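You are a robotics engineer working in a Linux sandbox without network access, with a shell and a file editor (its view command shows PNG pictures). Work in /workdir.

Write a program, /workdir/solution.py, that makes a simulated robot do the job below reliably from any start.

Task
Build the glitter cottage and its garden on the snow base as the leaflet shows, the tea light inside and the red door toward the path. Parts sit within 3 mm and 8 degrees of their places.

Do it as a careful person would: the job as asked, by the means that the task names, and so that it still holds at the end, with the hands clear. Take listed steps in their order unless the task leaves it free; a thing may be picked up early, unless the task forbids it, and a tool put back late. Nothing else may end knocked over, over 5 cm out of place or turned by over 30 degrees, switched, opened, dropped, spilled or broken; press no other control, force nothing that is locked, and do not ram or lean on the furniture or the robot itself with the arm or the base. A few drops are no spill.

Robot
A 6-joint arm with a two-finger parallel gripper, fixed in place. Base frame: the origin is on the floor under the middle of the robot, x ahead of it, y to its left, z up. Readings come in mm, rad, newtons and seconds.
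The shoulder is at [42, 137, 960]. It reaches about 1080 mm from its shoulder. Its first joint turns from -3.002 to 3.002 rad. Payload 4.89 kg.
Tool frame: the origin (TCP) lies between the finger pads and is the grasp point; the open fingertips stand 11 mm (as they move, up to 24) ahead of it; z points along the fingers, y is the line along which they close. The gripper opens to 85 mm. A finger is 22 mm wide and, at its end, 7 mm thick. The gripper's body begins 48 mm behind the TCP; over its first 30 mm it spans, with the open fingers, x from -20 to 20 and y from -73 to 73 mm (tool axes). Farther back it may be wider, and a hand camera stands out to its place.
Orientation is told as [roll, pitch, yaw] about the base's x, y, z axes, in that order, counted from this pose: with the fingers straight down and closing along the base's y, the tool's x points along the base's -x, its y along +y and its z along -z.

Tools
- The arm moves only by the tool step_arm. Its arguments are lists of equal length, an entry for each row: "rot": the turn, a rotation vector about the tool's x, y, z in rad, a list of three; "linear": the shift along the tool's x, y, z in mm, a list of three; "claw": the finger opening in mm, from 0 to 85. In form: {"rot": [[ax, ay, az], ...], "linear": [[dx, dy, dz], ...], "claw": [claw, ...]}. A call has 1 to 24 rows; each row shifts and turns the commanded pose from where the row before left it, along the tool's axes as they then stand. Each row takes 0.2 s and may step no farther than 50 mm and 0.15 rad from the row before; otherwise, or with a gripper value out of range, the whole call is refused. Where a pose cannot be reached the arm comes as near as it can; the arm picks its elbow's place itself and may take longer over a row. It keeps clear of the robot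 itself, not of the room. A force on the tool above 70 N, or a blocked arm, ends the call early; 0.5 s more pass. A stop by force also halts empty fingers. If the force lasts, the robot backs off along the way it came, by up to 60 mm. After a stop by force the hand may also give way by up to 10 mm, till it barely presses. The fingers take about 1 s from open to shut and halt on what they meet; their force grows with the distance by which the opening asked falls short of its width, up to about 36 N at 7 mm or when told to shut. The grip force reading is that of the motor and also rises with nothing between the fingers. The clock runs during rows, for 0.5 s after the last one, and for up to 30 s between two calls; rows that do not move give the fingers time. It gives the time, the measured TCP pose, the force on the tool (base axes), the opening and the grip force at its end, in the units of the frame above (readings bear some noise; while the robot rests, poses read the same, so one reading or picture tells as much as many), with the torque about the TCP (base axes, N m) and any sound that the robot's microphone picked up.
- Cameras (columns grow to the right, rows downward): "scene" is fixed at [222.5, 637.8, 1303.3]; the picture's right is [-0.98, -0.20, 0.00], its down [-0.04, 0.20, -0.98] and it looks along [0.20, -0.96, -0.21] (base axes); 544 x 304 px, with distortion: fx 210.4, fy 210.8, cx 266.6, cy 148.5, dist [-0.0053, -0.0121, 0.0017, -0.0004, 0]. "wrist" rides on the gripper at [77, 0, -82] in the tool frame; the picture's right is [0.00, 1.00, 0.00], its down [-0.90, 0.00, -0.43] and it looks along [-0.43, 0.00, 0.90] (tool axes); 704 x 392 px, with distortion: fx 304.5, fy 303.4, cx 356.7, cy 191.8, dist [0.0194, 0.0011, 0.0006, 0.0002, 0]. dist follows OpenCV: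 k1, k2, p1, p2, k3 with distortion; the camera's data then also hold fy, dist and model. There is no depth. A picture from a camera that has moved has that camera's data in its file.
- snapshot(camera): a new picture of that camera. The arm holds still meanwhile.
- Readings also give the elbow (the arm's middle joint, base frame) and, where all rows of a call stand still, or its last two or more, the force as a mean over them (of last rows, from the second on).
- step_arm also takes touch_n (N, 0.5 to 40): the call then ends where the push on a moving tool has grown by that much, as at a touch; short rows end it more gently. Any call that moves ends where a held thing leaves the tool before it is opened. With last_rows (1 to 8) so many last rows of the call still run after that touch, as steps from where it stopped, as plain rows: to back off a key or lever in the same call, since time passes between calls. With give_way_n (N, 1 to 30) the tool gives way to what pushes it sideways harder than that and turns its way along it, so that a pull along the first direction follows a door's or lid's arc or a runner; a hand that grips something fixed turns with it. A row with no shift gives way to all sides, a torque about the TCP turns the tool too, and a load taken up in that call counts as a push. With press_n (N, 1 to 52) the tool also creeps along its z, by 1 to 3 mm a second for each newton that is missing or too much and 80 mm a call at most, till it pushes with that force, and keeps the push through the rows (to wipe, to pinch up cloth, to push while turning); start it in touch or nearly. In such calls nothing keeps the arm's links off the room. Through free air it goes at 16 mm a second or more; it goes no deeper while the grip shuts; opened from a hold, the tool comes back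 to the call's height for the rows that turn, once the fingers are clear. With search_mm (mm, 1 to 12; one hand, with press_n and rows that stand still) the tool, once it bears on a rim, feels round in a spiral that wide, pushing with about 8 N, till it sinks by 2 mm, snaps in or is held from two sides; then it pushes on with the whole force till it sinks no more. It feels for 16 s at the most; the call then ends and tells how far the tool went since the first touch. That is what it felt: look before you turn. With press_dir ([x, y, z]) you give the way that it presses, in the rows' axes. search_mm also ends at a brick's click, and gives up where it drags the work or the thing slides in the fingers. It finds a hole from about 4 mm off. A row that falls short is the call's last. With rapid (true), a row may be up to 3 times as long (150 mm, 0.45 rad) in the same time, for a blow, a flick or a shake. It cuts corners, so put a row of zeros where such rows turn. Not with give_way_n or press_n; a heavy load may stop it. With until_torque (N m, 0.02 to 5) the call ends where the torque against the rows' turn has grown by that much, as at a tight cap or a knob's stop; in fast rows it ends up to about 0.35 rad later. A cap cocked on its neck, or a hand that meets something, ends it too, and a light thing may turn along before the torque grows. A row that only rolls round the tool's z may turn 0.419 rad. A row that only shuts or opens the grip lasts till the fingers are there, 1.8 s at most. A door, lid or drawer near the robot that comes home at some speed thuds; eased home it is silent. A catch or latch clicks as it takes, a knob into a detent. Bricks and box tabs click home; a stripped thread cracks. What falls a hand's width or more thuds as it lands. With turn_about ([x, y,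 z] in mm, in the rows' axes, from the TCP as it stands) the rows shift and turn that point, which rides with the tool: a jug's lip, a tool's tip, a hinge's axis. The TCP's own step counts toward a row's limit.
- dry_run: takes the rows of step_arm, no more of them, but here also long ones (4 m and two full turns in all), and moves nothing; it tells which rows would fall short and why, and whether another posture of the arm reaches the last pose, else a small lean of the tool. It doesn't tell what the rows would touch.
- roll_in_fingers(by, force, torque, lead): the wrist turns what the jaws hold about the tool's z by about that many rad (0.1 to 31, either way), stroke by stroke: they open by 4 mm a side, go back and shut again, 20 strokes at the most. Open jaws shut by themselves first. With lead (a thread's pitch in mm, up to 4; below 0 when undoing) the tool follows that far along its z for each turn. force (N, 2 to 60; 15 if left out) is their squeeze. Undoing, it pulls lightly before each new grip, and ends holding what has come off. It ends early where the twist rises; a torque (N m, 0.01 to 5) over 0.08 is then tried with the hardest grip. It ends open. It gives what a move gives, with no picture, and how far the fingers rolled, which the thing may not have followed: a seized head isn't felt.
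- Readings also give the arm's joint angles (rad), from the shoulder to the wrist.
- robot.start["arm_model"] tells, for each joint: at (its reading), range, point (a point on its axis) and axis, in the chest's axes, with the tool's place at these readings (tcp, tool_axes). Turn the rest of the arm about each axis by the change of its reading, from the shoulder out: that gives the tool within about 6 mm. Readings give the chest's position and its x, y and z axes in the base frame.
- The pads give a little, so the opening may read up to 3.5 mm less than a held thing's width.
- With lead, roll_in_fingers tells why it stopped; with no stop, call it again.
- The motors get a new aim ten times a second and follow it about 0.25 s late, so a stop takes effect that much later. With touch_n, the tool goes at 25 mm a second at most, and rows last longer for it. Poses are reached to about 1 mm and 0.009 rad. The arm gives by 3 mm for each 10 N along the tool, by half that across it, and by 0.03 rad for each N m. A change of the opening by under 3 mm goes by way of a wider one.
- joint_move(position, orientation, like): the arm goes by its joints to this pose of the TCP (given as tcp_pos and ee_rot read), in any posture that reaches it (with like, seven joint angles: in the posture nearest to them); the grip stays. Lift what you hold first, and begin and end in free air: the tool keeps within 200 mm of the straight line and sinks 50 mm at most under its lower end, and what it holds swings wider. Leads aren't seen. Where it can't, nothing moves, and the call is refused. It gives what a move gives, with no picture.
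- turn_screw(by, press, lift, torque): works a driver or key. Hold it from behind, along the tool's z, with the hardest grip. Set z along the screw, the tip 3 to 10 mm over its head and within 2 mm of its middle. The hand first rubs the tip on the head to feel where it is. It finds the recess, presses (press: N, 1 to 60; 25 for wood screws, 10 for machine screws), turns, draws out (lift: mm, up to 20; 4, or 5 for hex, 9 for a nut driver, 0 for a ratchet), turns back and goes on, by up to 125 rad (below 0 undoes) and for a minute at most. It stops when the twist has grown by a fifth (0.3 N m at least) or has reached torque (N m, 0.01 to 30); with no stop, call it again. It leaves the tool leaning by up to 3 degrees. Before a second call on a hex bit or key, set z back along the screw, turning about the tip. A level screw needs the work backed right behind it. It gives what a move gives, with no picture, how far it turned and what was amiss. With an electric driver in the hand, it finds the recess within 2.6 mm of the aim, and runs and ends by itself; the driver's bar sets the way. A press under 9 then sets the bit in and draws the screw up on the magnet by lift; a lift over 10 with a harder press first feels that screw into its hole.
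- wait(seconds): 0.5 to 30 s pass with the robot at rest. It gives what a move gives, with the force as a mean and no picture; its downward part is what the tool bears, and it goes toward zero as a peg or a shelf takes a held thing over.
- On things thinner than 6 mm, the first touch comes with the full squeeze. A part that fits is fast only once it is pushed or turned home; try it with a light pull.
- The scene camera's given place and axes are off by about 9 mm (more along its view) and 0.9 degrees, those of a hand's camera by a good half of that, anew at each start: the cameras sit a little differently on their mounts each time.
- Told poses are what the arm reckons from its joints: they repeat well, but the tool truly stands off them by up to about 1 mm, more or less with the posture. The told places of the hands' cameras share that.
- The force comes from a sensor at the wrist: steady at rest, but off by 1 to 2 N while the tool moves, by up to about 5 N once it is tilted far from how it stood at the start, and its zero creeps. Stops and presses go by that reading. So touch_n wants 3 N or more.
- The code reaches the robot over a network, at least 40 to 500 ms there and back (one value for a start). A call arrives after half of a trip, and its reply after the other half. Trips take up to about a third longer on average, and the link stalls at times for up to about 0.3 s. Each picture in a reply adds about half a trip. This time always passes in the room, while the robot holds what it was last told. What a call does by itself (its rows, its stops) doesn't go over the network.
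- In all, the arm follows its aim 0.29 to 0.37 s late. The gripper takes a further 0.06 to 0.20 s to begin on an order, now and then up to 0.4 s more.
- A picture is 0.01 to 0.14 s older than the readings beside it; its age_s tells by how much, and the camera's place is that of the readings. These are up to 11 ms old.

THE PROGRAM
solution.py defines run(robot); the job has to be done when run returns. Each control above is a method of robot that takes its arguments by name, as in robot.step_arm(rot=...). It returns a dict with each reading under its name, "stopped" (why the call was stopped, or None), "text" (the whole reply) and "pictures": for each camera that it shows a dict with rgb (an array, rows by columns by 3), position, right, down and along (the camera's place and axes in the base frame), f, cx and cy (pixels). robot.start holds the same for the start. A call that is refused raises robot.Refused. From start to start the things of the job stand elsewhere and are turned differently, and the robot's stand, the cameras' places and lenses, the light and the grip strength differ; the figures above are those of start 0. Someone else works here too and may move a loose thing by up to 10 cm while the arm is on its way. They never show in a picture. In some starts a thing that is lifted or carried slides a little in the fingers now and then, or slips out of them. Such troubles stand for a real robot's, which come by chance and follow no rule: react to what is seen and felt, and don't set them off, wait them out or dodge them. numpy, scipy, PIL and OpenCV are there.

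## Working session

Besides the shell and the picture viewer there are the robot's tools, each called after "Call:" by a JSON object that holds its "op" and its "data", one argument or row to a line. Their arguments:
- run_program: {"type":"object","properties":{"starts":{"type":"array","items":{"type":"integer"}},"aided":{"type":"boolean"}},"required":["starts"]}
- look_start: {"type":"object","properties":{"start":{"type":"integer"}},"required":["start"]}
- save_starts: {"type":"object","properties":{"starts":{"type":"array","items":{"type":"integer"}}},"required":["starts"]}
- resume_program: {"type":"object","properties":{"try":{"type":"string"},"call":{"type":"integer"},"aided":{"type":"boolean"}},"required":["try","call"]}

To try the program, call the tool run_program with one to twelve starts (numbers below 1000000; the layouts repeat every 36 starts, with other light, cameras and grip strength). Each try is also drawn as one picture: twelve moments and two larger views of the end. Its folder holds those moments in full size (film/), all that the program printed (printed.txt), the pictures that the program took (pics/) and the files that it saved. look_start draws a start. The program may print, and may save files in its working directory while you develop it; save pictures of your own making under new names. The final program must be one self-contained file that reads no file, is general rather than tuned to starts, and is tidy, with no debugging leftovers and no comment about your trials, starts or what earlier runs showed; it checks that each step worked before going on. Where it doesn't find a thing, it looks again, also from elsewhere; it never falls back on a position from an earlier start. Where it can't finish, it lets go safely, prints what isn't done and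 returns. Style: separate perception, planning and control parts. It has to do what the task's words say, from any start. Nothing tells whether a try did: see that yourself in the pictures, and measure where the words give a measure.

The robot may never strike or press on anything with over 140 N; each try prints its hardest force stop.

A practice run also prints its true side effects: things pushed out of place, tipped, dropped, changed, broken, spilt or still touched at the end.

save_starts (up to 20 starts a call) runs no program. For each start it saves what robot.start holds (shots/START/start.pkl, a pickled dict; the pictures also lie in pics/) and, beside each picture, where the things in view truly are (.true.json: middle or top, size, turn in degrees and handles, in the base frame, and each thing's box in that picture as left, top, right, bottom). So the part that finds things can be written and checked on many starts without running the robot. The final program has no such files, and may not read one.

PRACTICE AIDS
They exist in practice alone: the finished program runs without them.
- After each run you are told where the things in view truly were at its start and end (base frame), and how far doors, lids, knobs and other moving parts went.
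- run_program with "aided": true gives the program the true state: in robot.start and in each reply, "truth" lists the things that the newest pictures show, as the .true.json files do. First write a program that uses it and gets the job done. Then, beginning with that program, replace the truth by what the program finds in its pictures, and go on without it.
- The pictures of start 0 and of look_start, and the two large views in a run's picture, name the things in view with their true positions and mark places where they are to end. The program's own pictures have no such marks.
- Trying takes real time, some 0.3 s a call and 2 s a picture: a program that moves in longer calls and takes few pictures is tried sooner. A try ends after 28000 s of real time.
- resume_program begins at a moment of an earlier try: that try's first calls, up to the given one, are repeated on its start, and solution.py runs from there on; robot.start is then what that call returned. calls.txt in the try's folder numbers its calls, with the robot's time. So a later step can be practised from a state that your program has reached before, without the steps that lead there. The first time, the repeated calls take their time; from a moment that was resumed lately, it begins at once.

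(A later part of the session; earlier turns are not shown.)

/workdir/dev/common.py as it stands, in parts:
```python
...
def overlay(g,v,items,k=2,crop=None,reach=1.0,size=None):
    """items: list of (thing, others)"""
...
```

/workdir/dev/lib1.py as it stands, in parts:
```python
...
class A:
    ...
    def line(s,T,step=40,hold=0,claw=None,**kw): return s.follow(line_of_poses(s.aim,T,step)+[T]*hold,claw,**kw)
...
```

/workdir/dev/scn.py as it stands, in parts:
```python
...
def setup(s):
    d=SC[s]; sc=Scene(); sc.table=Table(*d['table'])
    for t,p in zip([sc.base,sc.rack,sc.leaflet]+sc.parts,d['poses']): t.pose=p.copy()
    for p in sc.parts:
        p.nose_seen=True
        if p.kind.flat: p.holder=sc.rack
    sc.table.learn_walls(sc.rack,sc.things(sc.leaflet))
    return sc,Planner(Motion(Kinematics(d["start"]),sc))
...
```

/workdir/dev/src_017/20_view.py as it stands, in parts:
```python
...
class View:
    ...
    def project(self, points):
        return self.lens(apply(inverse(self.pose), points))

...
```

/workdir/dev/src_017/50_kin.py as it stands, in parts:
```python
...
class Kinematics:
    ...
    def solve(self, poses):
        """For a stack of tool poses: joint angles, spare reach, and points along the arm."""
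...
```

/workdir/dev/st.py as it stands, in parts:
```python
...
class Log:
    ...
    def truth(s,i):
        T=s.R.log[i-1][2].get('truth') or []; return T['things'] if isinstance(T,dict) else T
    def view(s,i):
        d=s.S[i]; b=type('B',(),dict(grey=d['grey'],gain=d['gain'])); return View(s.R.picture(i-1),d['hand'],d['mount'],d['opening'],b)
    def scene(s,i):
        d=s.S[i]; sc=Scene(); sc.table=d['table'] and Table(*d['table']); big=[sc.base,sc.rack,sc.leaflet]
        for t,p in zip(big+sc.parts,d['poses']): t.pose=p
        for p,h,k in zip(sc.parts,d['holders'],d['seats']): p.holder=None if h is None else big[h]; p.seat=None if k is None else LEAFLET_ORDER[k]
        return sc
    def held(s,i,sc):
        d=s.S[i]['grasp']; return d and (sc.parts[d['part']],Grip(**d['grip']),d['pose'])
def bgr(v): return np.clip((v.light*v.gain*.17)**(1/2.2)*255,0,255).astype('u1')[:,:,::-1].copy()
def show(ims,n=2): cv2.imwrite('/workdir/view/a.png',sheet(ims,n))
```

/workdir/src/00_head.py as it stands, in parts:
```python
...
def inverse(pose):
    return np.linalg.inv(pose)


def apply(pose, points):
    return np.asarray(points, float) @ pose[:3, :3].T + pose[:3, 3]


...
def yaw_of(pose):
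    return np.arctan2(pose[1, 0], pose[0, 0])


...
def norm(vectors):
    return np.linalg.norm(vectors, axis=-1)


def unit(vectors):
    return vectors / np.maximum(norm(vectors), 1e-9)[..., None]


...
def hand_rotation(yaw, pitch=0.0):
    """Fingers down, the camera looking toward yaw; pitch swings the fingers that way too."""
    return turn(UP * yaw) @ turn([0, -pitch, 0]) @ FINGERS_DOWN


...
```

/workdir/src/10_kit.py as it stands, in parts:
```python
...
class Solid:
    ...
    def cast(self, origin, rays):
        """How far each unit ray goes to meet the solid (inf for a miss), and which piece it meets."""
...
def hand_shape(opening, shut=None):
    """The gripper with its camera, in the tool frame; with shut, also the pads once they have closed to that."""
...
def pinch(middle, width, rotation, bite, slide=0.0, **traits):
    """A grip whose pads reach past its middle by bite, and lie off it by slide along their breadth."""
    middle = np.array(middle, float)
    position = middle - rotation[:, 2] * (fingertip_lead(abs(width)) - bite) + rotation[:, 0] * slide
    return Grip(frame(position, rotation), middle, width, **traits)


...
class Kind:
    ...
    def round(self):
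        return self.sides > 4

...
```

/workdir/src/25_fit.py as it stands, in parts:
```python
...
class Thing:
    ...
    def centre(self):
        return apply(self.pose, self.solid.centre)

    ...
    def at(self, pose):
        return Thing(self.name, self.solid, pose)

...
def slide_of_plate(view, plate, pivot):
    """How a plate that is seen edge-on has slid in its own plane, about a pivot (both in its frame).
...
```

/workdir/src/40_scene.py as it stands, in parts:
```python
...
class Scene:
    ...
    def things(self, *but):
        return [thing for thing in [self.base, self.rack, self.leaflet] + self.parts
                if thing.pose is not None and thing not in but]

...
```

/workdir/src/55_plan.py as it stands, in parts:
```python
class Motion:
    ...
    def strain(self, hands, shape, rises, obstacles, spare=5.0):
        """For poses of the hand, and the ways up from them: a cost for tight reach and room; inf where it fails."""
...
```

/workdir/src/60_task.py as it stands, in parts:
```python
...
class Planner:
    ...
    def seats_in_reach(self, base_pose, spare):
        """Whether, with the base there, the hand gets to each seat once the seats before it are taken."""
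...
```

```bash
cd /workdir/dev && cat > t30.py <<'E'
from scn import *
for s in range(36):
    sc,P=setup(s); b=sc.base.pose; M=P.motion
    out=[]
    for nm,mid,w,yaw in (('tea',(0,61.4,0),37,0),('snow',(98.5,-20,0),23,np.pi/2)):
        best=[]
        for p in (0,10,20,30):
            gs=[pinch(mid,w,hand_rotation(yaw+f,np.radians(p*sg)),5) for f in (0,np.pi) for sg in (1,-1)]
            hs=np.array([b@g.pose for g in gs]); ok=np.isfinite(M.strain(hs,hand_shape(w+10),(0,25,50),[t for t in sc.things() if t is not sc.base]))
            best.append(int(ok.any()))
        out.append((nm,best,int(M.kinematics.solve(b@pinch(mid,w,hand_rotation(yaw),5).pose)[1][0])))
    print(s,b[:2,3].round(),round(np.degrees(yaw_of(b))),[int(P.seats_in_reach(b,k)) for k in (5,9,13,20)],out)
E
timeout 500 python t30.py; timeout 60 python scn.py 6 8 15 16 24 28 12 35
```

```text
0 [851.  66.] -89 [1, 1, 1, 1] [('tea', [1, 1, 1, 1], 69), ('snow', [1, 1, 1, 1], 151)]
1 [ 580. -664.] -134 [1, 1, 1, 1] [('tea', [1, 1, 1, 1], 20), ('snow', [1, 1, 1, 1], 82)]
2 [779. 133.] -177 [1, 1, 1, 1] [('tea', [1, 1, 1, 1], 200), ('snow', [1, 1, 1, 1], 290)]
3 [ 713. -151.] -88 [1, 1, 1, 1] [('tea', [1, 1, 1, 1], 195), ('snow', [1, 1, 1, 1], 243)]
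4 [858. -29.] 4 [1, 1, 1, 1] [('tea', [1, 1, 1, 1], 131), ('snow', [1, 1, 1, 1], 25)]
5 [ 758. -150.] -84 [1, 1, 1, 1] [('tea', [1, 1, 1, 1], 153), ('snow', [1, 1, 1, 1], 194)]
6 [961.  77.] -89 [0, 0, 0, 0] [('tea', [0, 0, 0, 0], -41), ('snow', [1, 1, 1, 0], 41)]
7 [790.  46.] -90 [1, 1, 1, 1] [('tea', [1, 1, 1, 1], 131), ('snow', [1, 1, 1, 1], 212)]
8 [893.  61.] -172 [0, 0, 0, 0] [('tea', [1, 1, 1, 1], 83), ('snow', [1, 1, 1, 1], 191)]
9 [897.  78.] -95 [1, 1, 1, 1] [('tea', [1, 1, 1, 1], 23), ('snow', [1, 1, 1, 1], 115)]
10 [ 472. -664.] -138 [1, 1, 1, 1] [('tea', [1, 1, 1, 1], 81), ('snow', [1, 1, 1, 1], 139)]
11 [797.  -4.] -86 [1, 1, 1, 1] [('tea', [1, 1, 1, 1], 127), ('snow', [1, 1, 1, 1], 194)]
12 [862. 112.] -6 [1, 1, 0, 0] [('tea', [1, 1, 1, 1], 99), ('snow', [1, 1, 1, 1], 23)]
13 [762. 109.] 88 [1, 1, 1, 1] [('tea', [1, 1, 1, 1], 276), ('snow', [1, 1, 1, 1], 171)]
14 [899.  40.] -90 [1, 1, 0, 0] [('tea', [1, 1, 1, 1], 23), ('snow', [1, 1, 1, 1], 103)]
15 [903.  28.] -87 [1, 0, 0, 0] [('tea', [1, 1, 1, 1], 19), ('snow', [1, 1, 1, 1], 94)]
16 [952.  27.] -83 [0, 0, 0, 0] [('tea', [0, 0, 0, 0], -28), ('snow', [1, 1, 1, 1], 37)]
17 [864.  17.] -89 [1, 1, 1, 1] [('tea', [1, 1, 1, 1], 59), ('snow', [1, 1, 1, 1], 135)]
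18 [758.  38.] -178 [1, 1, 1, 1] [('tea', [1, 1, 1, 1], 226), ('snow', [1, 1, 1, 1], 326)]
19 [886. 114.] 92 [1, 1, 1, 0] [('tea', [1, 1, 1, 1], 152), ('snow', [1, 1, 0, 0], 55)]
20 [ 710. -270.] -87 [1, 1, 1, 1] [('tea', [1, 1, 1, 1], 166), ('snow', [1, 1, 1, 1], 190)]
21 [813.  21.] -92 [1, 1, 1, 1] [('tea', [1, 1, 1, 1], 109), ('snow', [1, 1, 1, 1], 191)]
22 [ 577. -562.] -124 [1, 1, 1, 1] [('tea', [1, 1, 1, 1], 100), ('snow', [1, 1, 1, 1], 151)]
23 [ 694. -155.] -94 [1, 1, 1, 1] [('tea', [1, 1, 1, 1], 212), ('snow', [1, 1, 1, 1], 268)]
24 [892. 111.] 115 [0, 0, 0, 0] [('tea', [1, 1, 1, 1], 143), ('snow', [1, 1, 1, 1], 89)]
25 [ 383. -750.] -135 [1, 1, 1, 1] [('tea', [1, 1, 1, 1], 50), ('snow', [1, 1, 1, 1], 84)]
26 [763.  23.] -89 [1, 1, 1, 1] [('tea', [1, 1, 1, 1], 161), ('snow', [1, 1, 1, 1], 237)]
27 [799. -41.] -94 [1, 1, 1, 1] [('tea', [1, 1, 1, 1], 123), ('snow', [1, 1, 1, 1], 200)]
28 [907.  48.] -90 [0, 0, 0, 0] [('tea', [1, 1, 1, 1], 14), ('snow', [1, 1, 1, 0], 96)]
29 [797. 142.] 174 [1, 1, 1, 1] [('tea', [1, 1, 1, 1], 191), ('snow', [1, 1, 1, 1], 262)]
30 [ 666. -146.] 172 [1, 1, 1, 1] [('tea', [1, 1, 1, 1], 296), ('snow', [1, 1, 1, 1], 406)]
31 [707. -55.] 91 [1, 1, 1, 1] [('tea', [1, 1, 1, 1], 339), ('snow', [1, 1, 1, 1], 259)]
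32 [902. 120.] -92 [1, 1, 1, 0] [('tea', [1, 1, 1, 1], 12), ('snow', [1, 1, 1, 1], 105)]
33 [798.  84.] -96 [1, 1, 1, 1] [('tea', [1, 1, 1, 1], 121), ('snow', [1, 1, 1, 1], 217)]
34 [880. -75.] -95 [1, 1, 1, 1] [('tea', [1, 1, 1, 1], 39), ('snow', [1, 1, 1, 1], 114)]
35 [900. -11.] -90 [1, 1, 0, 0] [('tea', [1, 1, 1, 1], 22), ('snow', [1, 1, 1, 1], 97)]
```

View /workdir/view/a.png

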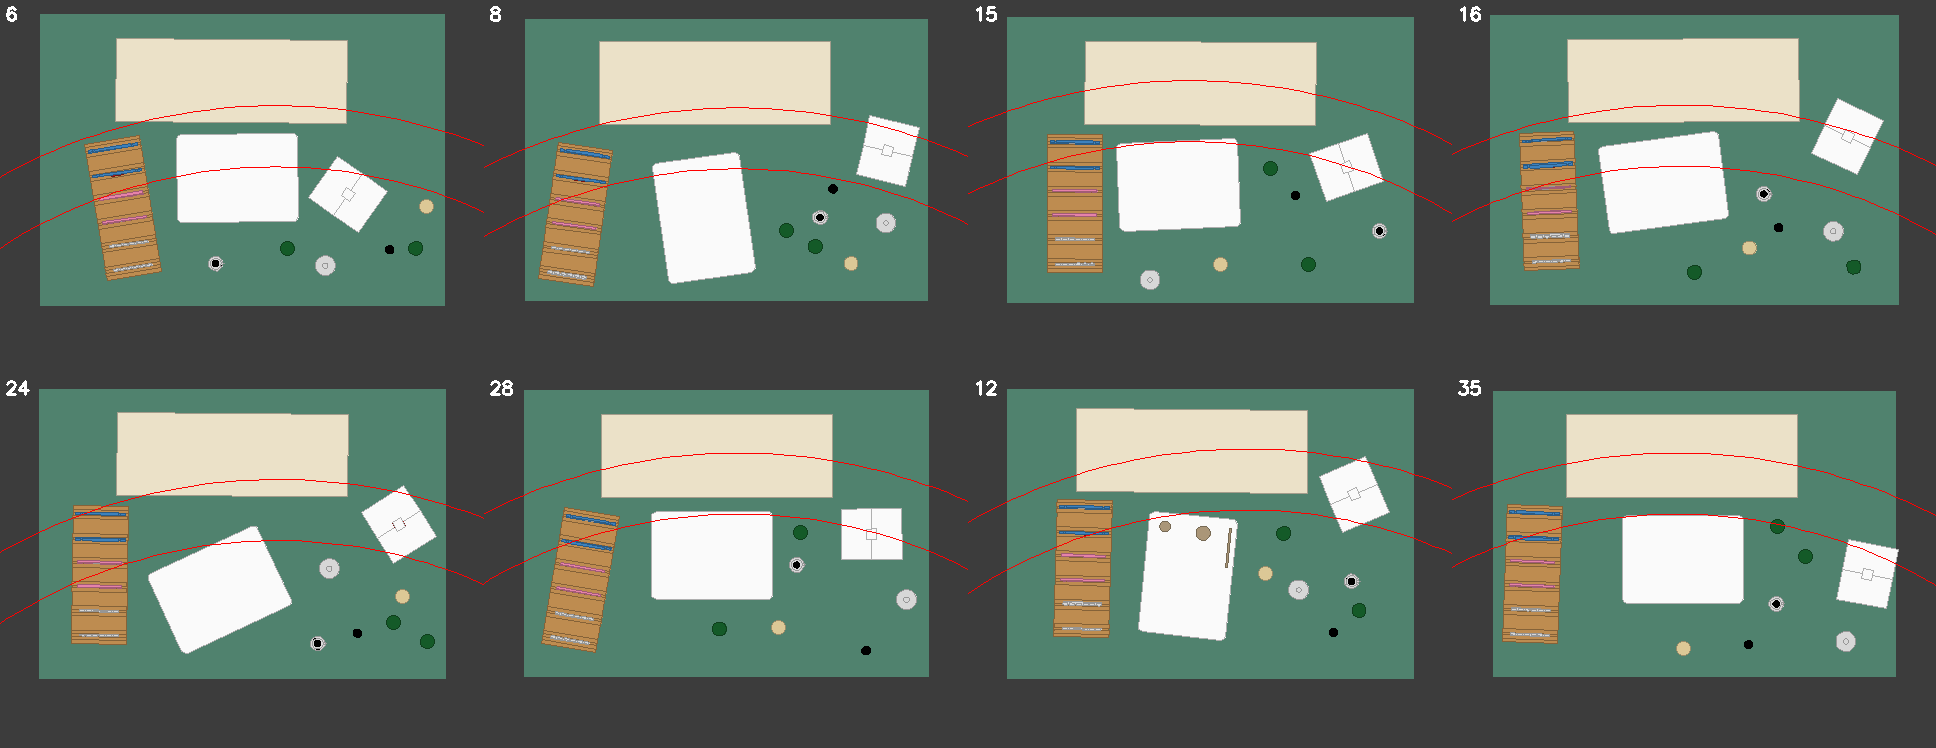

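```bash
cd /workdir && awk -F'[][]' '$2>=53 && $2<=195' runs/018_start12/notes.txt | grep -v "loose\|\] rack\|leaflet\|settled\|odd 0.00" | cut -c1-150
```

```text
[53]   refit snow base (0.08 0.04 0.02 | 0 -2 -0) 0.99 415.75
[53]   refit tea light (-0.04 0.37 -0.53 | -12 -2 -0) 0.93 56.70
[53]   seated (-0.04 0.37 -0.53 | -12 -2 -0)
[53] == window gable 119.20
[53]   plan slide rack (-10.79 -27.99 0.12 | 0 -0 -0)
[55]   refit rack (-0.03 -0.58 -0.57 | -0 2 1) 0.80 281.81
[58]    !! stopped in row 15: the force on the tool changed by as much as was asked; the commanded pose now lies on the row's line, as far along as th
[58]   floor 3.26 -3.47 True [0.1 0.5 0.8]
[60]   slide grip 18.00 30.30 [ 0.1  -0.28  0.39]
[61]   slid 18.00 30.40 [ 0.7 -0.5 -0.5]
[64]   refit rack (-0.40 0.46 -0.50 | 1 3 -6) 0.82 266.27
[64]   plan window gable 2.03 40.00 3 seat
[66]   refit rack (0.78 -0.20 0.71 | -6 1 1) 0.88 144.00
[66]   refit window gable (-0.18 0.26 0.09 | 2 -0 4) 0.84 116.76
[66]   odd 841.50
[66] TROUBLE something on the table has moved
[75] base [0.99, 1.0, 1.0, 1.0] [861.27 112.23 766.11]
[75]   plan window gable 2.00 40.00 3 seat
[78]   refit rack (0.17 -0.65 -0.18 | -6 1 0) 0.97 118.00
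[78]   refit window gable (0.06 0.27 0.38 | 5 1 -2) 0.81 116.75
[81]   refit window gable (-0.38 0.20 -0.54 | 0 -1 3) 0.74 283.87
[82]   gripped 2.90 29.70 [ 0.4  -0.28  0.54] (0.59 -0.51 -0.84 | -1 -1 -0)
[83]   rim [0. 0. 0.] 0.00
[83]   held [-0.83  0.07  0.85 -1.87 -3.16  0.24] 0.81
[85]   rim [-0.5  0.   0. ] 0.00
[85]   held [-0.87  0.    1.01 -3.43 -2.8   0.63] 0.83
[85]   refit rack (0.96 0.20 0.25 | 1 0 -0) 0.96 156.71
[88]   refit snow base (0.21 0.64 -1.76 | 6 4 -0) 1.00 325.42
[88]   rim [-0.5 -0.5  0. ] 0.00
[88]   held [-0.66 -0.01  0.98 -4.6   0.06  0.83] 0.78
[88]   odd 141.47
[90]   refit snow base (-0.30 -0.14 0.17 | -0 -0 -1) 1.00 362.11
[90]   rim [-0.5 -0.5  0. ] 0.00
[90]   held [-0.61 -0.01  0.86 -4.9   0.31  1.32] 0.84
[102]   refit snow base (0.03 -0.18 -0.00 | 0 0 -0) 1.00 357.95
[102]   rim [-1.  -0.5  0. ] 0.06
[102]   held [-0.5   0.02  0.88 -4.77  3.65  1.06] 0.86
[111]   entry [0. 0.] 9.21 [-0.05 -0.39  3.68]
[111]   JAM
[113]   refit snow base (0.02 -0.12 -0.10 | -0 1 -0) 1.00 358.44
[113]   rim [-0.5 -0.5  0. ] 0.00
[113]   held [-0.51 -0.01  1.   -5.68  5.31  1.57] 0.87
[117]   refit snow base (0.06 0.01 0.15 | 0 0 -0) 1.00 368.01
[117]   rim [-1.  -0.5  0. ] 0.07
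[117]   held [-0.39  0.01  1.   -6.18  8.63  1.35] 0.85
[123]   entry [0. 0.] 8.71 [ 1.57 -0.7   2.51]
[123]   JAM
[125]   refit snow base (-0.29 0.23 -0.18 | 0 -0 0) 1.00 363.08
[125]   rim [-1.  -0.5  0. ] 0.17
[125]   held [-0.55  0.01  0.96 -4.96  2.78  0.83] 0.87
[130]   refit snow base (0.11 -0.10 0.09 | -0 0 -0) 1.00 358.50
[130]   rim [-1.  -0.5  0. ] 0.01
[130]   held [-0.57  0.    0.9  -4.73  1.88  1.24] 0.82
[132]   entry [0.  0.4] 8.67 [ 1.07 -1.6   2.71]
[132]   JAM
[134]   refit snow base (-0.02 0.01 -0.05 | 0 -0 0) 1.00 359.56
[134]   rim [-1.  -0.5  0. ] 0.01
[134]   held [-0.57  0.01  0.89 -4.69  1.08  1.15] 0.83
[148]   refit snow base (0.18 -0.08 0.14 | -0 0 -0) 1.00 383.63
[148]   rim [-1.  -0.5  0. ] 0.07
[148]   held [ 0.23 -0.05  0.85 -7.98 25.51  4.32] 0.86
[150]   entry [ 0.  -0.4] 6.81 [0.88 0.24 2.41]
[151]   down -0.39 [ 0.49 -0.09  0.86]
[154]   refit snow base (-0.54 0.01 0.03 | 1 -1 2) 0.98 304.42
[154]   refit window gable (0.20 -0.12 0.13 | -29 5 1) 0.77 117.87
[154]   seated (0.20 -0.12 0.13 | -29 5 1)
[154] == door gable 305.80
[154]   plan door gable 1.59 10.00 3 seat
[157]   refit rack (-0.70 -0.39 -0.85 | -0 2 -1) 0.91 419.20
[157]   refit door gable (-0.45 0.55 0.25 | 14 1 -3) 0.83 97.58
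[161]   refit door gable (-0.27 0.10 0.09 | 0 1 -0) 0.74 218.62
[162]   gripped 2.90 29.20 [0.26 0.23 0.47] (0.94 -0.06 -0.57 | -4 -5 0)
[163]   rim [  1.5 -13.5   0. ] 7.30
[163]   SLID [-3.76  0.   13.05  0.    0.    0.  ]
[163]   held [-4.39 -0.34 13.54 -8.14  7.28 -7.  ] 0.89
[165]   rim [0. 2. 0.] 0.24
[165]   held [-4.39 -0.53 13.62 -1.09  8.79  1.33] 0.75
[168] TROUBLE the door gable did not come up as it should
[176] base [1.0, 1.0, 1.0, 1.0] [860.69 112.18 765.85]
[176]   plan door gable 1.58 10.00 3 seat
[178]   refit rack (0.65 -0.45 -0.43 | -4 3 -2) 0.91 440.15
[178]   refit door gable (-0.50 0.12 -0.04 | 2 1 -3) 0.79 108.27
[184]   refit door gable (-0.24 0.27 -0.11 | 3 1 0) 0.79 219.31
[185]   gripped 2.90 29.80 [ 0.17 -0.12  0.15] (0.23 -0.30 -0.43 | -4 -4 5)
[186]   rim [  1. -12.   0.] 8.16
[186]   SLID [-3.02  0.   11.66  0.   -0.    0.  ]
[186]   held [-2.95 -0.23 11.99 -8.71 10.95 -7.8 ] 0.85
[188]   rim [0.5 0.5 0. ] 0.00
[188]   held [-2.92 -0.45 12.1  -1.1   3.81  0.88] 0.72
[189]    !! stopped in row 12: the force on the tool changed by as much as was asked; the commanded pose now lies on the row's line, as far along as t
[191] TROUBLE the door gable did not come up as it should
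```

```bash
cd /workdir/dev && cat > t31.py <<'E'
from st import *
L=Log(sys.argv[1]); ims=[]
for i in map(int,sys.argv[2:]):
    v=L.view(i); sc=L.scene(i); h=L.held(i,sc)
    items=[(t,sc.things()) for t in sc.things() if isinstance(t,Part)]
    ims.append(overlay(globals(),v,items,k=1)); cv2.putText(ims[-1],str(i),(5,20),0,.7,(0,0,255),2)
    print(i,[(t['name'],t['centre'],t.get('tilt')) for t in L.truth(i) if 'gable' in t['name']])
show(ims)
E
timeout 100 python t31.py 018_start12 157 161 163 165
```

```text
157 [('door gable', [910.0, 313.0, 805.0], 3), ('window gable', [867.0, 169.0, 804.0], 2)]
161 [('door gable', [910.0, 313.0, 805.0], 3), ('window gable', [867.0, 169.0, 804.0], 2)]
163 [('door gable', [912.0, 312.0, 805.0], 0), ('window gable', [867.0, 169.0, 804.0], 2)]
165 [('door gable', [912.0, 313.0, 827.0], 0), ('window gable', [867.0, 169.0, 804.0], 2)]
```

View /workdir/view/a.png

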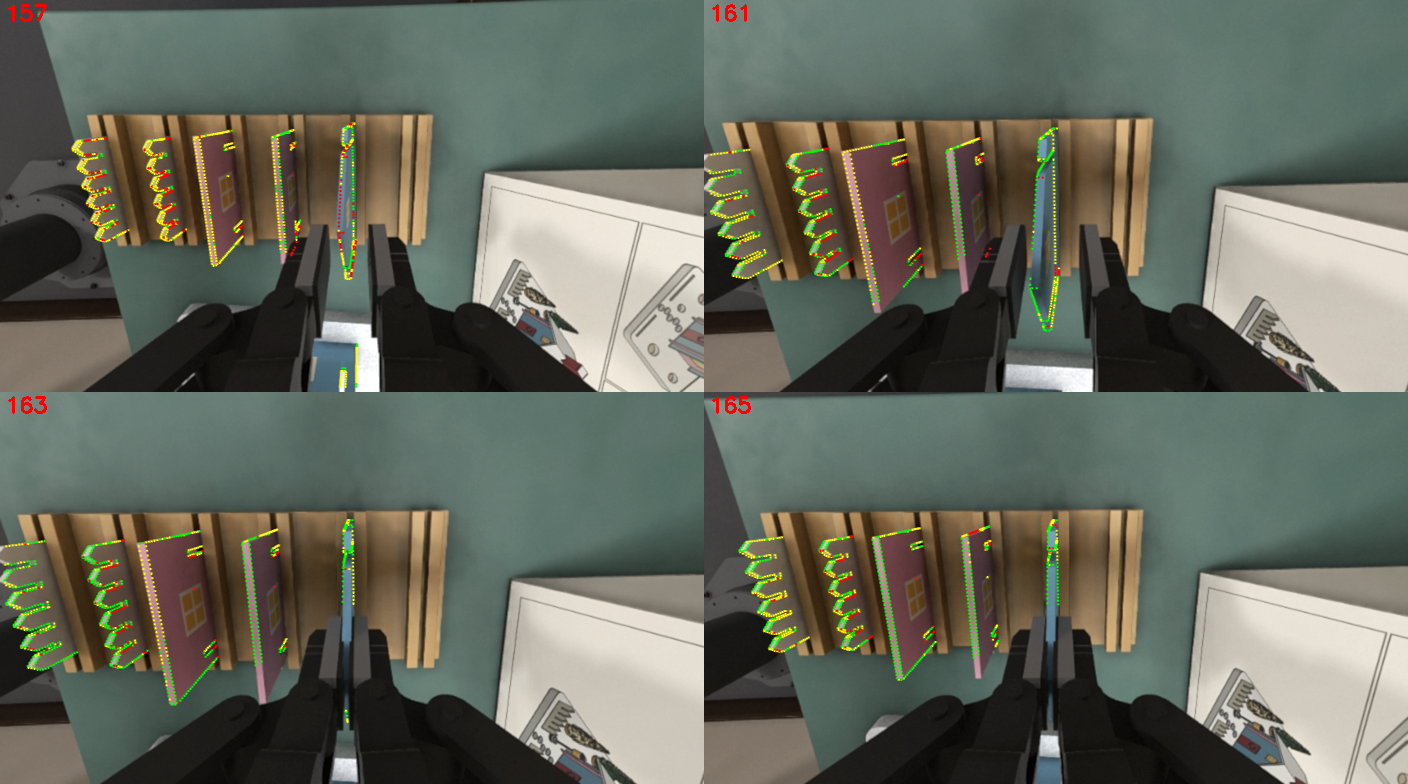

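```bash
cd /workdir/dev && cat t23.py | head -60; cat > t32.py <<'E'
from st import *
ims=[]
for a in sys.argv[1:]:
    run,i=a.split(':'); L=Log(run); i=int(i)
    v=L.view(i); sc=L.scene(i); p,g,pose=L.held(i,sc)
    im=cv2.resize(bgr(v)[:,310:390],None,fx=2.5,fy=2.5,interpolation=cv2.INTER_CUBIC)
    im=np.clip(im*1.5,0,255).astype('u1')
    eye=apply(inverse(v.hand@pose),v.eye)*[1,0,1]; s=p.solid
    vis=s.cast(eye,unit(s.outline-eye))[0]>norm(s.outline-eye)-.5
    for q,k in zip(v.project(apply(v.hand@pose,s.outline)),vis):
        y=int((q[1]+.5)*2.5); cv2.line(im,(0,y),(40,y),(0,255,0) if k else (0,0,255),1)
    cv2.putText(im,a[4:],(0,20),0,.5,(0,0,255),2); ims.append(im)
show(ims,len(ims))
E
timeout 100 python t32.py 018_start12:163 018_start12:186 018_start12:83 018_start0:97 018_start0:211 018_start0:231 018_start35:170 018_start16:273
```

```text
from st import *
def rim_slide(view, solid, pose, pivot, dbg=None):
    """pose: plate in the base frame; pivot (x,z) in plate"""
    eye = apply(inverse(pose), view.eye)
    body = [p for p in solid.pieces if p.crisp]; colour = body[0].colour
    corners = np.unique(np.vstack([p.corners[:, ::2] for p in body]).round(2), axis=0)
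    at = lambda xz: np.stack([xz[..., 0], 0 * xz[..., 0], xz[..., 1]], -1)
    around = np.array([heading(a)[:2] for a in turns(12) + 0.1])
    cover = (solid.distance(at(corners[:, None] + 0.3 * around)) < 0).mean(1)
    corners = corners[(abs(cover - 0.5) > 0.05) & (cover < 0.99)]
    middle = (pivot - eye[::2]); base_angle = np.arctan2(middle[1], middle[0])
    def bearing(xz): d = xz - eye[::2]; return wrap(np.arctan2(d[..., 1], d[..., 0]) - base_angle)
    angles = np.arange(-1.3, 1.3, 0.0015)
    rays = at(np.array([np.cos(angles + base_angle), np.sin(angles + base_angle)]).T)
    flat_eye = eye * [1, 0, 1]
    depth = solid.cast(flat_eye, rays)[0]; seen = np.isfinite(depth)
    depth = np.interp(angles, angles[seen], depth[seen])
    pixels = view.project(apply(pose, flat_eye + rays * depth[:, None]))
    inside = view.within(pixels, 3)
    light = view.read(cv2.GaussianBlur(view.light, (0, 0), 0.8), pixels[None])[0]
    tones = view.tone(light)
    lit = np.clip((tones[:, 2] + 2.2) / 0.8, 0, 1) * inside
    region = np.cumsum((likeness(tones, colour) - 0.35) * lit) * 0.0015 * view.focal[0]
    step = norm(ndimage.gaussian_filter1d(tones * [2, 2, 1], 2, axis=0, order=1)) * 6 * lit
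    step = step / (step + 0.1)
    to = at(corners) - flat_eye
    visible = solid.cast(flat_eye, unit(to))[0] > norm(to) - 0.5
    moves = np.array(list(itertools.product(np.arange(-5, 5.1, 0.5), np.arange(-28, 2.1, 0.5), np.arange(-0.3, 0.31, 0.02))))
    arms = corners - pivot; c, s = np.cos(moves[:, 2:]), np.sin(moves[:, 2:])
    moved = pivot + moves[:, None, :2] + np.stack([c * arms[:, 0] + s * arms[:, 1], c * arms[:, 1] - s * arms[:, 0]], -1)
    b = bearing(moved)
    score = KR * (np.interp(b.max(1), angles, region) - np.interp(b.min(1), angles, region)) + KS * np.interp(b[:, visible], angles, step).sum(1)
    score -= KP * (abs(moves[:, 0]) + abs(moves[:, 2]) * 40 + 0.1 * abs(moves[:, 1]))
    still = norm(moves * [1, 1, 40]) < 1.1
    if dbg is not None: dbg.update(angles=angles, step=step, region=region, b=bearing(corners[visible]))
    return moves[score.argmax()], score.max() - score[still].max()
KR,KS,KP=1,5,1
if __name__=='__main__':
  for run in sys.argv[1:]:
    L=Log(run); last=None
    for i in sorted(L.S):
        sc=L.scene(i); h=L.held(i,sc)
        if not(h and h[0].kind.flat): last=None; continue
        p,g,pose=h
        if last is None: last=pose
        v=L.view(i); nm={'fence':'picket fence'}.get(p.name,p.name); T=[t for t in L.truth(i) if t['name']==nm]
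        if not T: continue
        P=v.hand@last; c=min((apply(inverse(P),t['centre'])-p.solid.centre*[1,0,1] for t in T),key=norm)
        m,gain=rim_slide(v,p.solid,P,g.middle[::2])
        est=m[:2]+np.array([1,-1])*m[2]*(p.solid.centre[::2]-g.middle[::2])[::-1]
        bad=norm(c[::2])>2
        if bad or gain>2: print(run[-2:],i,p.name[:6],'p%.0f'%np.degrees(np.arccos(min(1,-g.pose[2,2]))),L.S[i]['by'][-1][:4],'true',c[::2].round(1),'est',est.round(1),'rot %.2f gain %.0f'%(m[2],gain),'' if bad else 'FALSE')
        else: print('.',end='')
```

View /workdir/view/a.png

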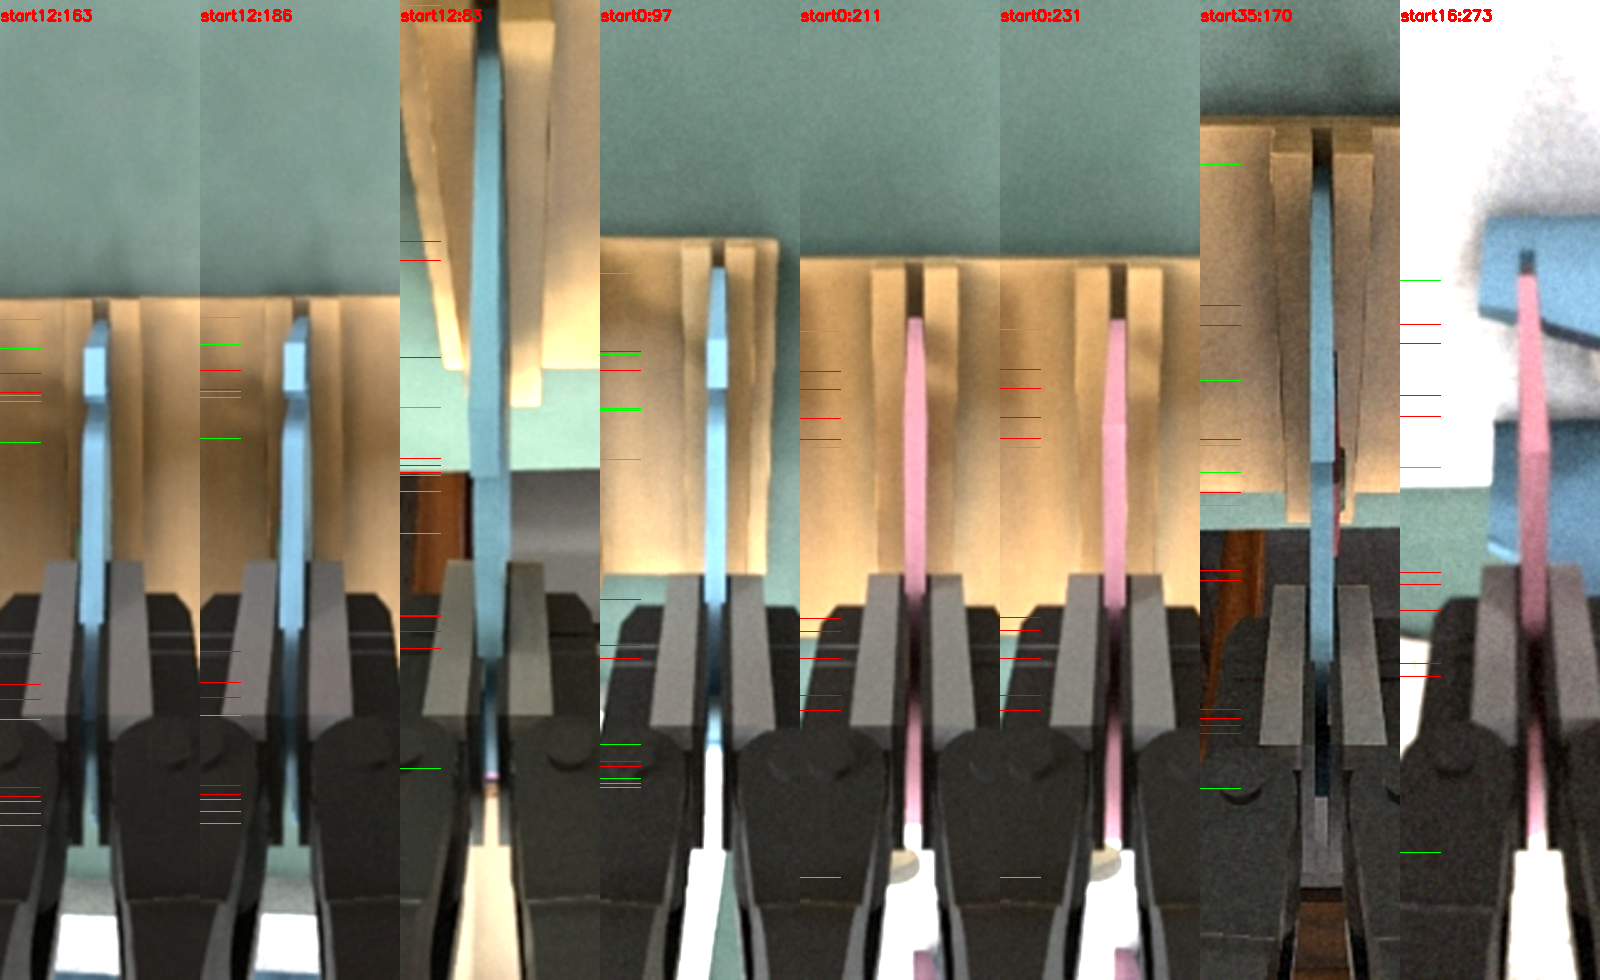

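```bash
cd /workdir/dev && cat > t33.py <<'E'
from st import *
def cases(runs):
  for run in runs:
    L=Log(run); last=None
    for i in sorted(L.S):
        sc=L.scene(i); h=L.held(i,sc)
        if not(h and h[0].kind.flat): last=None; continue
        p,g,pose=h
        if last is None: last=pose
        nm={'fence':'picket fence'}.get(p.name,p.name); T=[t for t in L.truth(i) if t['name']==nm]
        if not T: continue
        v=L.view(i); P=v.hand@last; c=min((apply(inverse(P),t['centre'])-p.solid.centre*[1,0,1] for t in T),key=norm)
        yield run,i,v,p,g,P,c,L.S[i]['by'][-1][:4]
if __name__=='__main__':
  for run,i,v,p,g,P,c,by in cases(sys.argv[1:]):
        m,gain=slide_of_plate(v,p.at(P),g.middle*[1,0,1]); m=m[::2]
        est=m[:2]+np.array([1,-1])*m[2]*(p.solid.centre[::2]-g.middle[::2])[::-1]
        bad=norm(c[::2])>2.2
        if bad or gain>2: print(run[2:3]+run[-2:],i,p.name[:6],'p%.0f'%np.degrees(np.arccos(min(1,-g.pose[2,2]))),by,'true',c[::2].round(1),'est',est.round(1),'rot %.2f gain %.1f'%(m[2],gain),'' if bad else 'FALSE')
        else: print('.',end='')
E
timeout 550 python t33.py 018_start{0,3,12,16,35} 017_start{8,16,24}
```

```text
.8t0 97 window p0 pick true [ -0.6 -10.8] est [  0. -11.] rot 0.00 gain 12.9 
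................8t0 211 side w p0 pick true [  0.1 -10.4] est [  0. -11.] rot 0.00 gain 8.2 
.8t0 231 side w p0 pick true [-0.6 -7.4] est [ 0.  -8.5] rot 0.00 gain 7.2 
........................................................812 163 door g p10 pick true [ 0.4 -0.3] est [  1.5 -13.5] rot 0.00 gain 7.4 FALSE
812 165 door g p10 pick true [-0.6  0. ] est [  1. -12.] rot 0.00 gain 7.0 FALSE
812 186 door g p10 pick true [-0.7 -0.3] est [  1. -12.] rot 0.00 gain 8.2 FALSE
812 188 door g p10 pick true [-0.5 -0.6] est [  1. -12.] rot 0.00 gain 6.9 FALSE
812 207 door g p10 pick true [-0.4 -0.3] est [  1. -12.] rot 0.00 gain 8.7 FALSE
812 209 door g p10 pick true [-0.7  0. ] est [  1.  -12.5] rot 0.00 gain 5.6 FALSE
812 229 door g p10 pick true [-0.5 -0. ] est [  1.  -11.5] rot 0.00 gain 6.0 FALSE
812 231 door g p10 pick true [-0.3 -0.4] est [  1.  -11.5] rot 0.00 gain 5.7 FALSE
.....816 185 door g p20 pick true [0.5 0.9] est [ 1.4 -1.5] rot -0.04 gain 2.5 FALSE
...........816 273 side w p10 put true [-0.  -2.4] est [ 0.  -3.5] rot 0.00 gain 3.9 
.816 294 side w p10 line true [-0.5 -2.6] est [ 0. -3.] rot 0.00 gain 3.2 
.............................835 170 door g p20 pick true [-0.9 -0.2] est [-4.2  0. ] rot 0.02 gain 3.1 FALSE
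835 172 door g p20 pick true [-1.1  0.2] est [-0.8  1. ] rot -0.02 gain 4.7 FALSE
835 174 door g p20 put true [-1.   0.2] est [0.  1.5] rot 0.00 gain 4.4 FALSE
835 179 door g p20 line true [-1.6 -0.2] est [0.2 1. ] rot -0.02 gain 2.9 FALSE
835 183 door g p20 line true [-1.4 -0.1] est [-0.8  0.5] rot -0.02 gain 2.9 FALSE
835 187 door g p20 line true [-1.3 -0. ] est [-0.3  1. ] rot -0.02 gain 2.4 FALSE
.835 201 door g p20 line true [-1.  -0.3] est [-0.8  0.5] rot -0.02 gain 2.6 FALSE
......835 274 window p30 pick true [ 0.5 -0. ] est [ -1.4 -16. ] rot 0.04 gain 2.4 FALSE
..............................................7t8 242 window p40 put true [-1.7 -1.9] est [-2.5 -2.5] rot 0.06 gain 8.0 
7t8 244 window p40 line true [-2.  -2.5] est [-2. -2.] rot 0.06 gain 6.6 
7t8 246 window p40 line true [-1.6 -2.3] est [-3. -3.] rot 0.06 gain 7.3 
..............7t8 324 door g p20 surv true [-1.4 -2. ] est [-1.5 -2.5] rot 0.06 gain 4.7 
7t8 326 door g p20 surv true [-1.4 -1.9] est [-2.  -2.5] rot 0.06 gain 5.6 
7t8 328 door g p20 surv true [-1.2 -1.7] est [-1.5 -2.5] rot 0.06 gain 8.0 FALSE
7t8 330 door g p20 put true [-1.7 -2.2] est [-2. -3.] rot 0.06 gain 3.4 
7t8 332 door g p20 surv true [-1.4 -2.4] est [-1.4 -3. ] rot 0.04 gain 7.4 
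7t8 334 door g p20 surv true [-1.3 -1.8] est [-2. -3.] rot 0.06 gain 10.0 
7t8 336 door g p20 surv true [-0.8 -2.4] est [-1.5 -2.5] rot 0.06 gain 6.0 
7t8 338 door g p20 surv true [-1.4 -2. ] est [-1.4 -3.5] rot 0.04 gain 9.2 
7t8 340 door g p20 surv true [-0.9 -1.8] est [ 1. -3.] rot 0.00 gain 7.8 FALSE
7t8 342 door g p20 surv true [-1.  -2.2] est [-2. -3.] rot 0.06 gain 9.3 
7t8 344 door g p20 surv true [-1.  -2.4] est [-1.4 -3. ] rot 0.04 gain 6.9 
7t8 346 door g p20 surv true [-1.2 -1.8] est [-1.4 -3. ] rot 0.04 gain 7.7 
7t8 348 door g p20 surv true [-1. -2.] est [-1.4 -3. ] rot 0.04 gain 6.9 
7t8 350 door g p20 surv true [-1.8 -2.2] est [-2. -3.] rot 0.06 gain 6.3 
7t8 352 door g p20 surv true [-1.1 -2.6] est [-2.  -2.5] rot 0.06 gain 5.0 
7t8 354 door g p20 surv true [-1.2 -2.4] est [-1.5 -2.5] rot 0.06 gain 7.3 
7t8 356 door g p20 surv true [-1.8 -2.4] est [-1.4 -3. ] rot 0.04 gain 10.0 
7t8 358 door g p20 surv true [-1.3 -1.6] est [-2. -3.] rot 0.06 gain 9.0 FALSE
7t8 360 door g p20 surv true [-1.2 -2.4] est [-1.4 -3. ] rot 0.04 gain 8.5 
7t8 362 door g p20 surv true [-1.  -1.9] est [-1.4 -3.5] rot 0.04 gain 7.6 FALSE
7t8 364 door g p20 surv true [-0.9 -2.4] est [ 1. -3.] rot 0.00 gain 8.9 
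7t8 366 door g p20 surv true [-1.2 -2. ] est [-2. -3.] rot 0.06 gain 9.0 
7t8 368 door g p20 surv true [-0.9 -1.9] est [-1.5 -2.5] rot 0.06 gain 7.7 FALSE
7t8 370 door g p20 surv true [-1.  -1.8] est [-1.5 -2.5] rot 0.06 gain 7.7 FALSE
7t8 372 door g p20 surv true [-0.5 -1.9] est [-1.4 -3. ] rot 0.04 gain 6.3 FALSE
7t8 374 door g p20 surv true [-1.5 -2.3] est [-2. -3.] rot 0.06 gain 7.8 
7t8 376 door g p20 surv true [-1.  -2.3] est [-1. -2.] rot 0.06 gain 5.7 
7t8 378 door g p20 surv true [-1.4 -1.8] est [-1.4 -3. ] rot 0.04 gain 8.9 
7t8 380 door g p20 surv true [-1.1 -1.8] est [-1.4 -3. ] rot 0.04 gain 8.9 FALSE
7t8 382 door g p20 surv true [-1.3 -2.4] est [-2. -3.] rot 0.06 gain 9.5 
7t8 384 door g p20 surv true [-0.8 -2. ] est [-1.4 -3. ] rot 0.04 gain 6.6 FALSE
7t8 386 door g p20 surv true [-1.  -1.9] est [-1.4 -3.5] rot 0.04 gain 8.5 FALSE
7t8 388 door g p20 surv true [-0.7 -2.1] est [-1.4 -3. ] rot 0.04 gain 9.3 FALSE
7t8 390 door g p20 surv true [-1.2 -2.4] est [-2. -3.] rot 0.06 gain 8.3 
7t8 392 door g p20 surv true [-1.6 -1.9] est [-1.4 -3. ] rot 0.04 gain 7.2 
7t8 394 door g p20 surv true [-1.2 -2. ] est [-1.4 -3. ] rot 0.04 gain 7.8 
7t8 396 door g p20 surv true [-1.6 -2.1] est [-1.4 -3. ] rot 0.04 gain 7.2 
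7t8 398 door g p20 surv true [-1.8 -2.1] est [-1.5 -2.5] rot 0.06 gain 5.3 
7t8 400 door g p20 surv true [-1.5 -1.7] est [-2.  -2.5] rot 0.06 gain 5.4 
7t8 402 door g p20 surv true [-0.9 -1.8] est [-1.5 -2.5] rot 0.06 gain 8.7 FALSE
7t8 404 door g p20 surv true [-3.7 -6.5] est [-3.4 -7.5] rot 0.10 gain 13.4 
....................7t8 884 fence p0 pick true [-0.5  0.3] est [ 1.2 -1.5] rot -0.02 gain 2.1 FALSE
...7t8 893 fence p0 surv true [-0.2 -1.5] est [ 0.  -2.5] rot 0.00 gain 9.4 FALSE
7t8 895 fence p0 surv true [ 0.1 -1.1] est [ 0.2 -2. ] rot -0.02 gain 8.8 FALSE
7t8 897 fence p0 surv true [-0.1 -1.4] est [ 0.2 -2. ] rot -0.02 gain 12.0 FALSE
7t8 899 fence p0 put true [-0.3 -1. ] est [-0.5 -2. ] rot 0.00 gain 6.9 FALSE
7t8 901 fence p0 line true [ 0.1 -1.1] est [-0.5 -2. ] rot 0.00 gain 8.1 FALSE
7t8 908 fence p0 line true [ 0.3 -1.2] est [ 0.  -2.5] rot 0.00 gain 9.9 FALSE
7t8 921 fence p0 line true [-0.4 -1.8] est [-0.5 -2. ] rot 0.00 gain 9.1 FALSE
7t8 930 fence p0 line true [ 0.1 -1.6] est [ 0.  -2.5] rot 0.00 gain 9.9 FALSE
7t8 942 fence p0 line true [ 0.4 -1.4] est [-0.5 -2. ] rot 0.00 gain 9.4 FALSE
7t8 957 fence p0 line true [ 0.1 -1.1] est [-0.5 -2. ] rot 0.00 gain 7.9 FALSE
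7t8 961 fence p0 line true [ 0.1 -1.2] est [-0.5 -2. ] rot 0.00 gain 7.0 FALSE
7t8 966 fence p0 line true [-0.6 -1.7] est [-0.5 -2. ] rot 0.00 gain 8.3 FALSE
7t8 970 fence p0 line true [ 0.6 -1.4] est [-0.5 -2. ] rot 0.00 gain 9.1 FALSE
7t8 976 fence p0 line true [-0.3 -1.4] est [-0.5 -2. ] rot 0.00 gain 8.9 FALSE
7t8 980 fence p0 line true [-0.4 -1.5] est [-0.5 -2. ] rot 0.00 gain 8.3 FALSE
7t8 983 fence p0 line true [-0.6 -1.7] est [ 0.5 -3.5] rot 0.00 gain 6.4 FALSE
7t8 987 fence p0 line true [-0.6 -1.4] est [ 0.  -2.5] rot 0.00 gain 7.6 FALSE
7t8 991 fence p0 line true [-0.1 -1.4] est [ 0.  -2.5] rot 0.00 gain 9.7 FALSE
.716 167 window p40 pick true [ -1.8 -20.1] est [ 0.  -7.5] rot 0.00 gain 6.6 
716 171 window p40 put true [ -1.8 -20. ] est [  0. -20.] rot 0.00 gain 23.3 
716 176 window p40 surv true [ -0.1 -19.7] est [  1.4 -19.5] rot -0.04 gain 14.7 
716 178 window p40 surv true [  0.1 -19.9] est [  1.4 -19.5] rot -0.04 gain 19.8 
716 180 window p40 surv true [  1.1 -19.7] est [ -0.5 -19. ] rot 0.00 gain 10.9 
716 182 window p40 surv true [  0.5 -19.7] est [  0.7 -19. ] rot -0.02 gain 15.6 
716 185 window p40 put true [  0.5 -19.6] est [  0.5 -13.5] rot 0.00 gain 10.5 
716 188 window p40 surv true [ -3.2 -20.8] est [  0. -21.] rot 0.00 gain 19.7 
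716 190 window p40 surv true [ -3.3 -20. ] est [ -0.5 -21. ] rot 0.00 gain 23.7 
716 192 window p40 surv true [ -3.5 -20.7] est [  0.  -20.5] rot 0.00 gain 15.1 
716 194 window p40 surv true [ -3.  -20.1] est [  0.  -20.5] rot 0.00 gain 19.0 
716 197 window p40 put true [ -3.2 -20.3] est [  0. -13.] rot 0.00 gain 12.3 
716 199 window p40 line true [ -2.1 -20.8] est [  0.  -11.5] rot 0.00 gain 9.5 
716 204 window p40 surv true [ -3.9 -20.3] est [  0.  -21.5] rot 0.00 gain 20.9 
716 206 window p40 surv true [ -3.1 -20.7] est [  0. -21.] rot 0.00 gain 22.3 
716 208 window p40 surv true [ -3.3 -21. ] est [  0. -21.] rot 0.00 gain 14.2 
716 210 window p40 surv true [ -3.5 -20.2] est [  0. -21.] rot 0.00 gain 19.2 
716 213 window p40 put true [ -3.4 -20.8] est [  0.  -12.5] rot 0.00 gain 10.5 
716 216 window p40 surv true [ -3.7 -21.1] est [  0. -21.] rot 0.00 gain 18.0 
716 218 window p40 surv true [ -3.5 -20.6] est [  0. -21.] rot 0.00 gain 22.1 
716 220 window p40 surv true [ -3.8 -20.8] est [  0.  -20.5] rot 0.00 gain 16.4 
716 222 window p40 surv true [ -3.6 -20.2] est [  0. -21.] rot 0.00 gain 18.8 
716 225 window p40 put true [ -3.8 -21.1] est [ -0.5 -11.5] rot 0.00 gain 12.6 
716 227 window p40 line true [ -2.4 -20.9] est [ -0.7 -12. ] rot 0.02 gain 9.6 
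716 232 window p40 surv true [ -1.6 -24.2] est [  0. -24.] rot 0.00 gain 23.0 
716 234 window p40 surv true [ -1.1 -24.2] est [ -1. -24.] rot 0.00 gain 24.9 
716 236 window p40 surv true [ -0.9 -24. ] est [ -1. -24.] rot 0.00 gain 15.2 
716 238 window p40 surv true [ -1.  -23.7] est [ -0.5 -24. ] rot 0.00 gain 17.9 
716 241 window p40 put true [ -1.5 -24.1] est [  0.  -13.5] rot 0.00 gain 13.1 
716 244 window p40 surv true [ -1.3 -24.6] est [  0.  -23.5] rot 0.00 gain 21.3 
716 246 window p40 surv true [ -0.9 -24.8] est [  0.2 -24. ] rot -0.02 gain 20.6 
716 248 window p40 surv true [ -1.1 -24.3] est [  0.  -23.5] rot 0.00 gain 15.2 
716 250 window p40 surv true [ -1.4 -23.9] est [  0.  -23.5] rot 0.00 gain 18.1 
716 253 window p40 put true [ -5.8 -27.1] est [  0.  -12.5] rot 0.00 gain 9.2 
716 258 window p40 surv true [ -0.9 -25.1] est [  0. -23.] rot 0.00 gain 17.7 
716 260 window p40 surv true [ -1.3 -25.3] est [  0.3 -25.5] rot 0.02 gain 23.6 
716 262 window p40 surv true [ -1.4 -25.8] est [  0. -23.] rot 0.00 gain 13.2 
716 264 window p40 surv true [ -0.6 -25.7] est [ -1.5 -24.5] rot 0.00 gain 16.9 
716 267 window p40 put true [ -0.6 -25.5] est [  0.  -13.5] rot 0.00 gain 10.6 
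.....716 320 side w p0 surv true [ 0.1 -2.6] est [ 0. -4.] rot 0.00 gain 6.2 
716 322 side w p0 surv true [ 0.4 -2.8] est [ 0.  -4.5] rot 0.00 gain 3.4 
716 324 side w p0 surv true [-0.1 -2.7] est [ 0. -4.] rot 0.00 gain 5.0 
716 326 side w p0 surv true [ 0.3 -2.7] est [ 0. -4.] rot 0.00 gain 6.5 
716 329 side w p0 put true [ 0.5 -8. ] est [  0. -10.] rot 0.00 gain 12.5 
716 331 side w p0 line true [ 0.8 -8.8] est [ 0.  -9.5] rot 0.00 gain 10.6 
716 334 side w p0 line true [ 0.3 -8.8] est [ 0.  -9.5] rot 0.00 gain 10.2 
716 342 side w p0 line true [ 0.6 -8.6] est [ 0.  -9.5] rot 0.00 gain 10.7 
...............................................................
```

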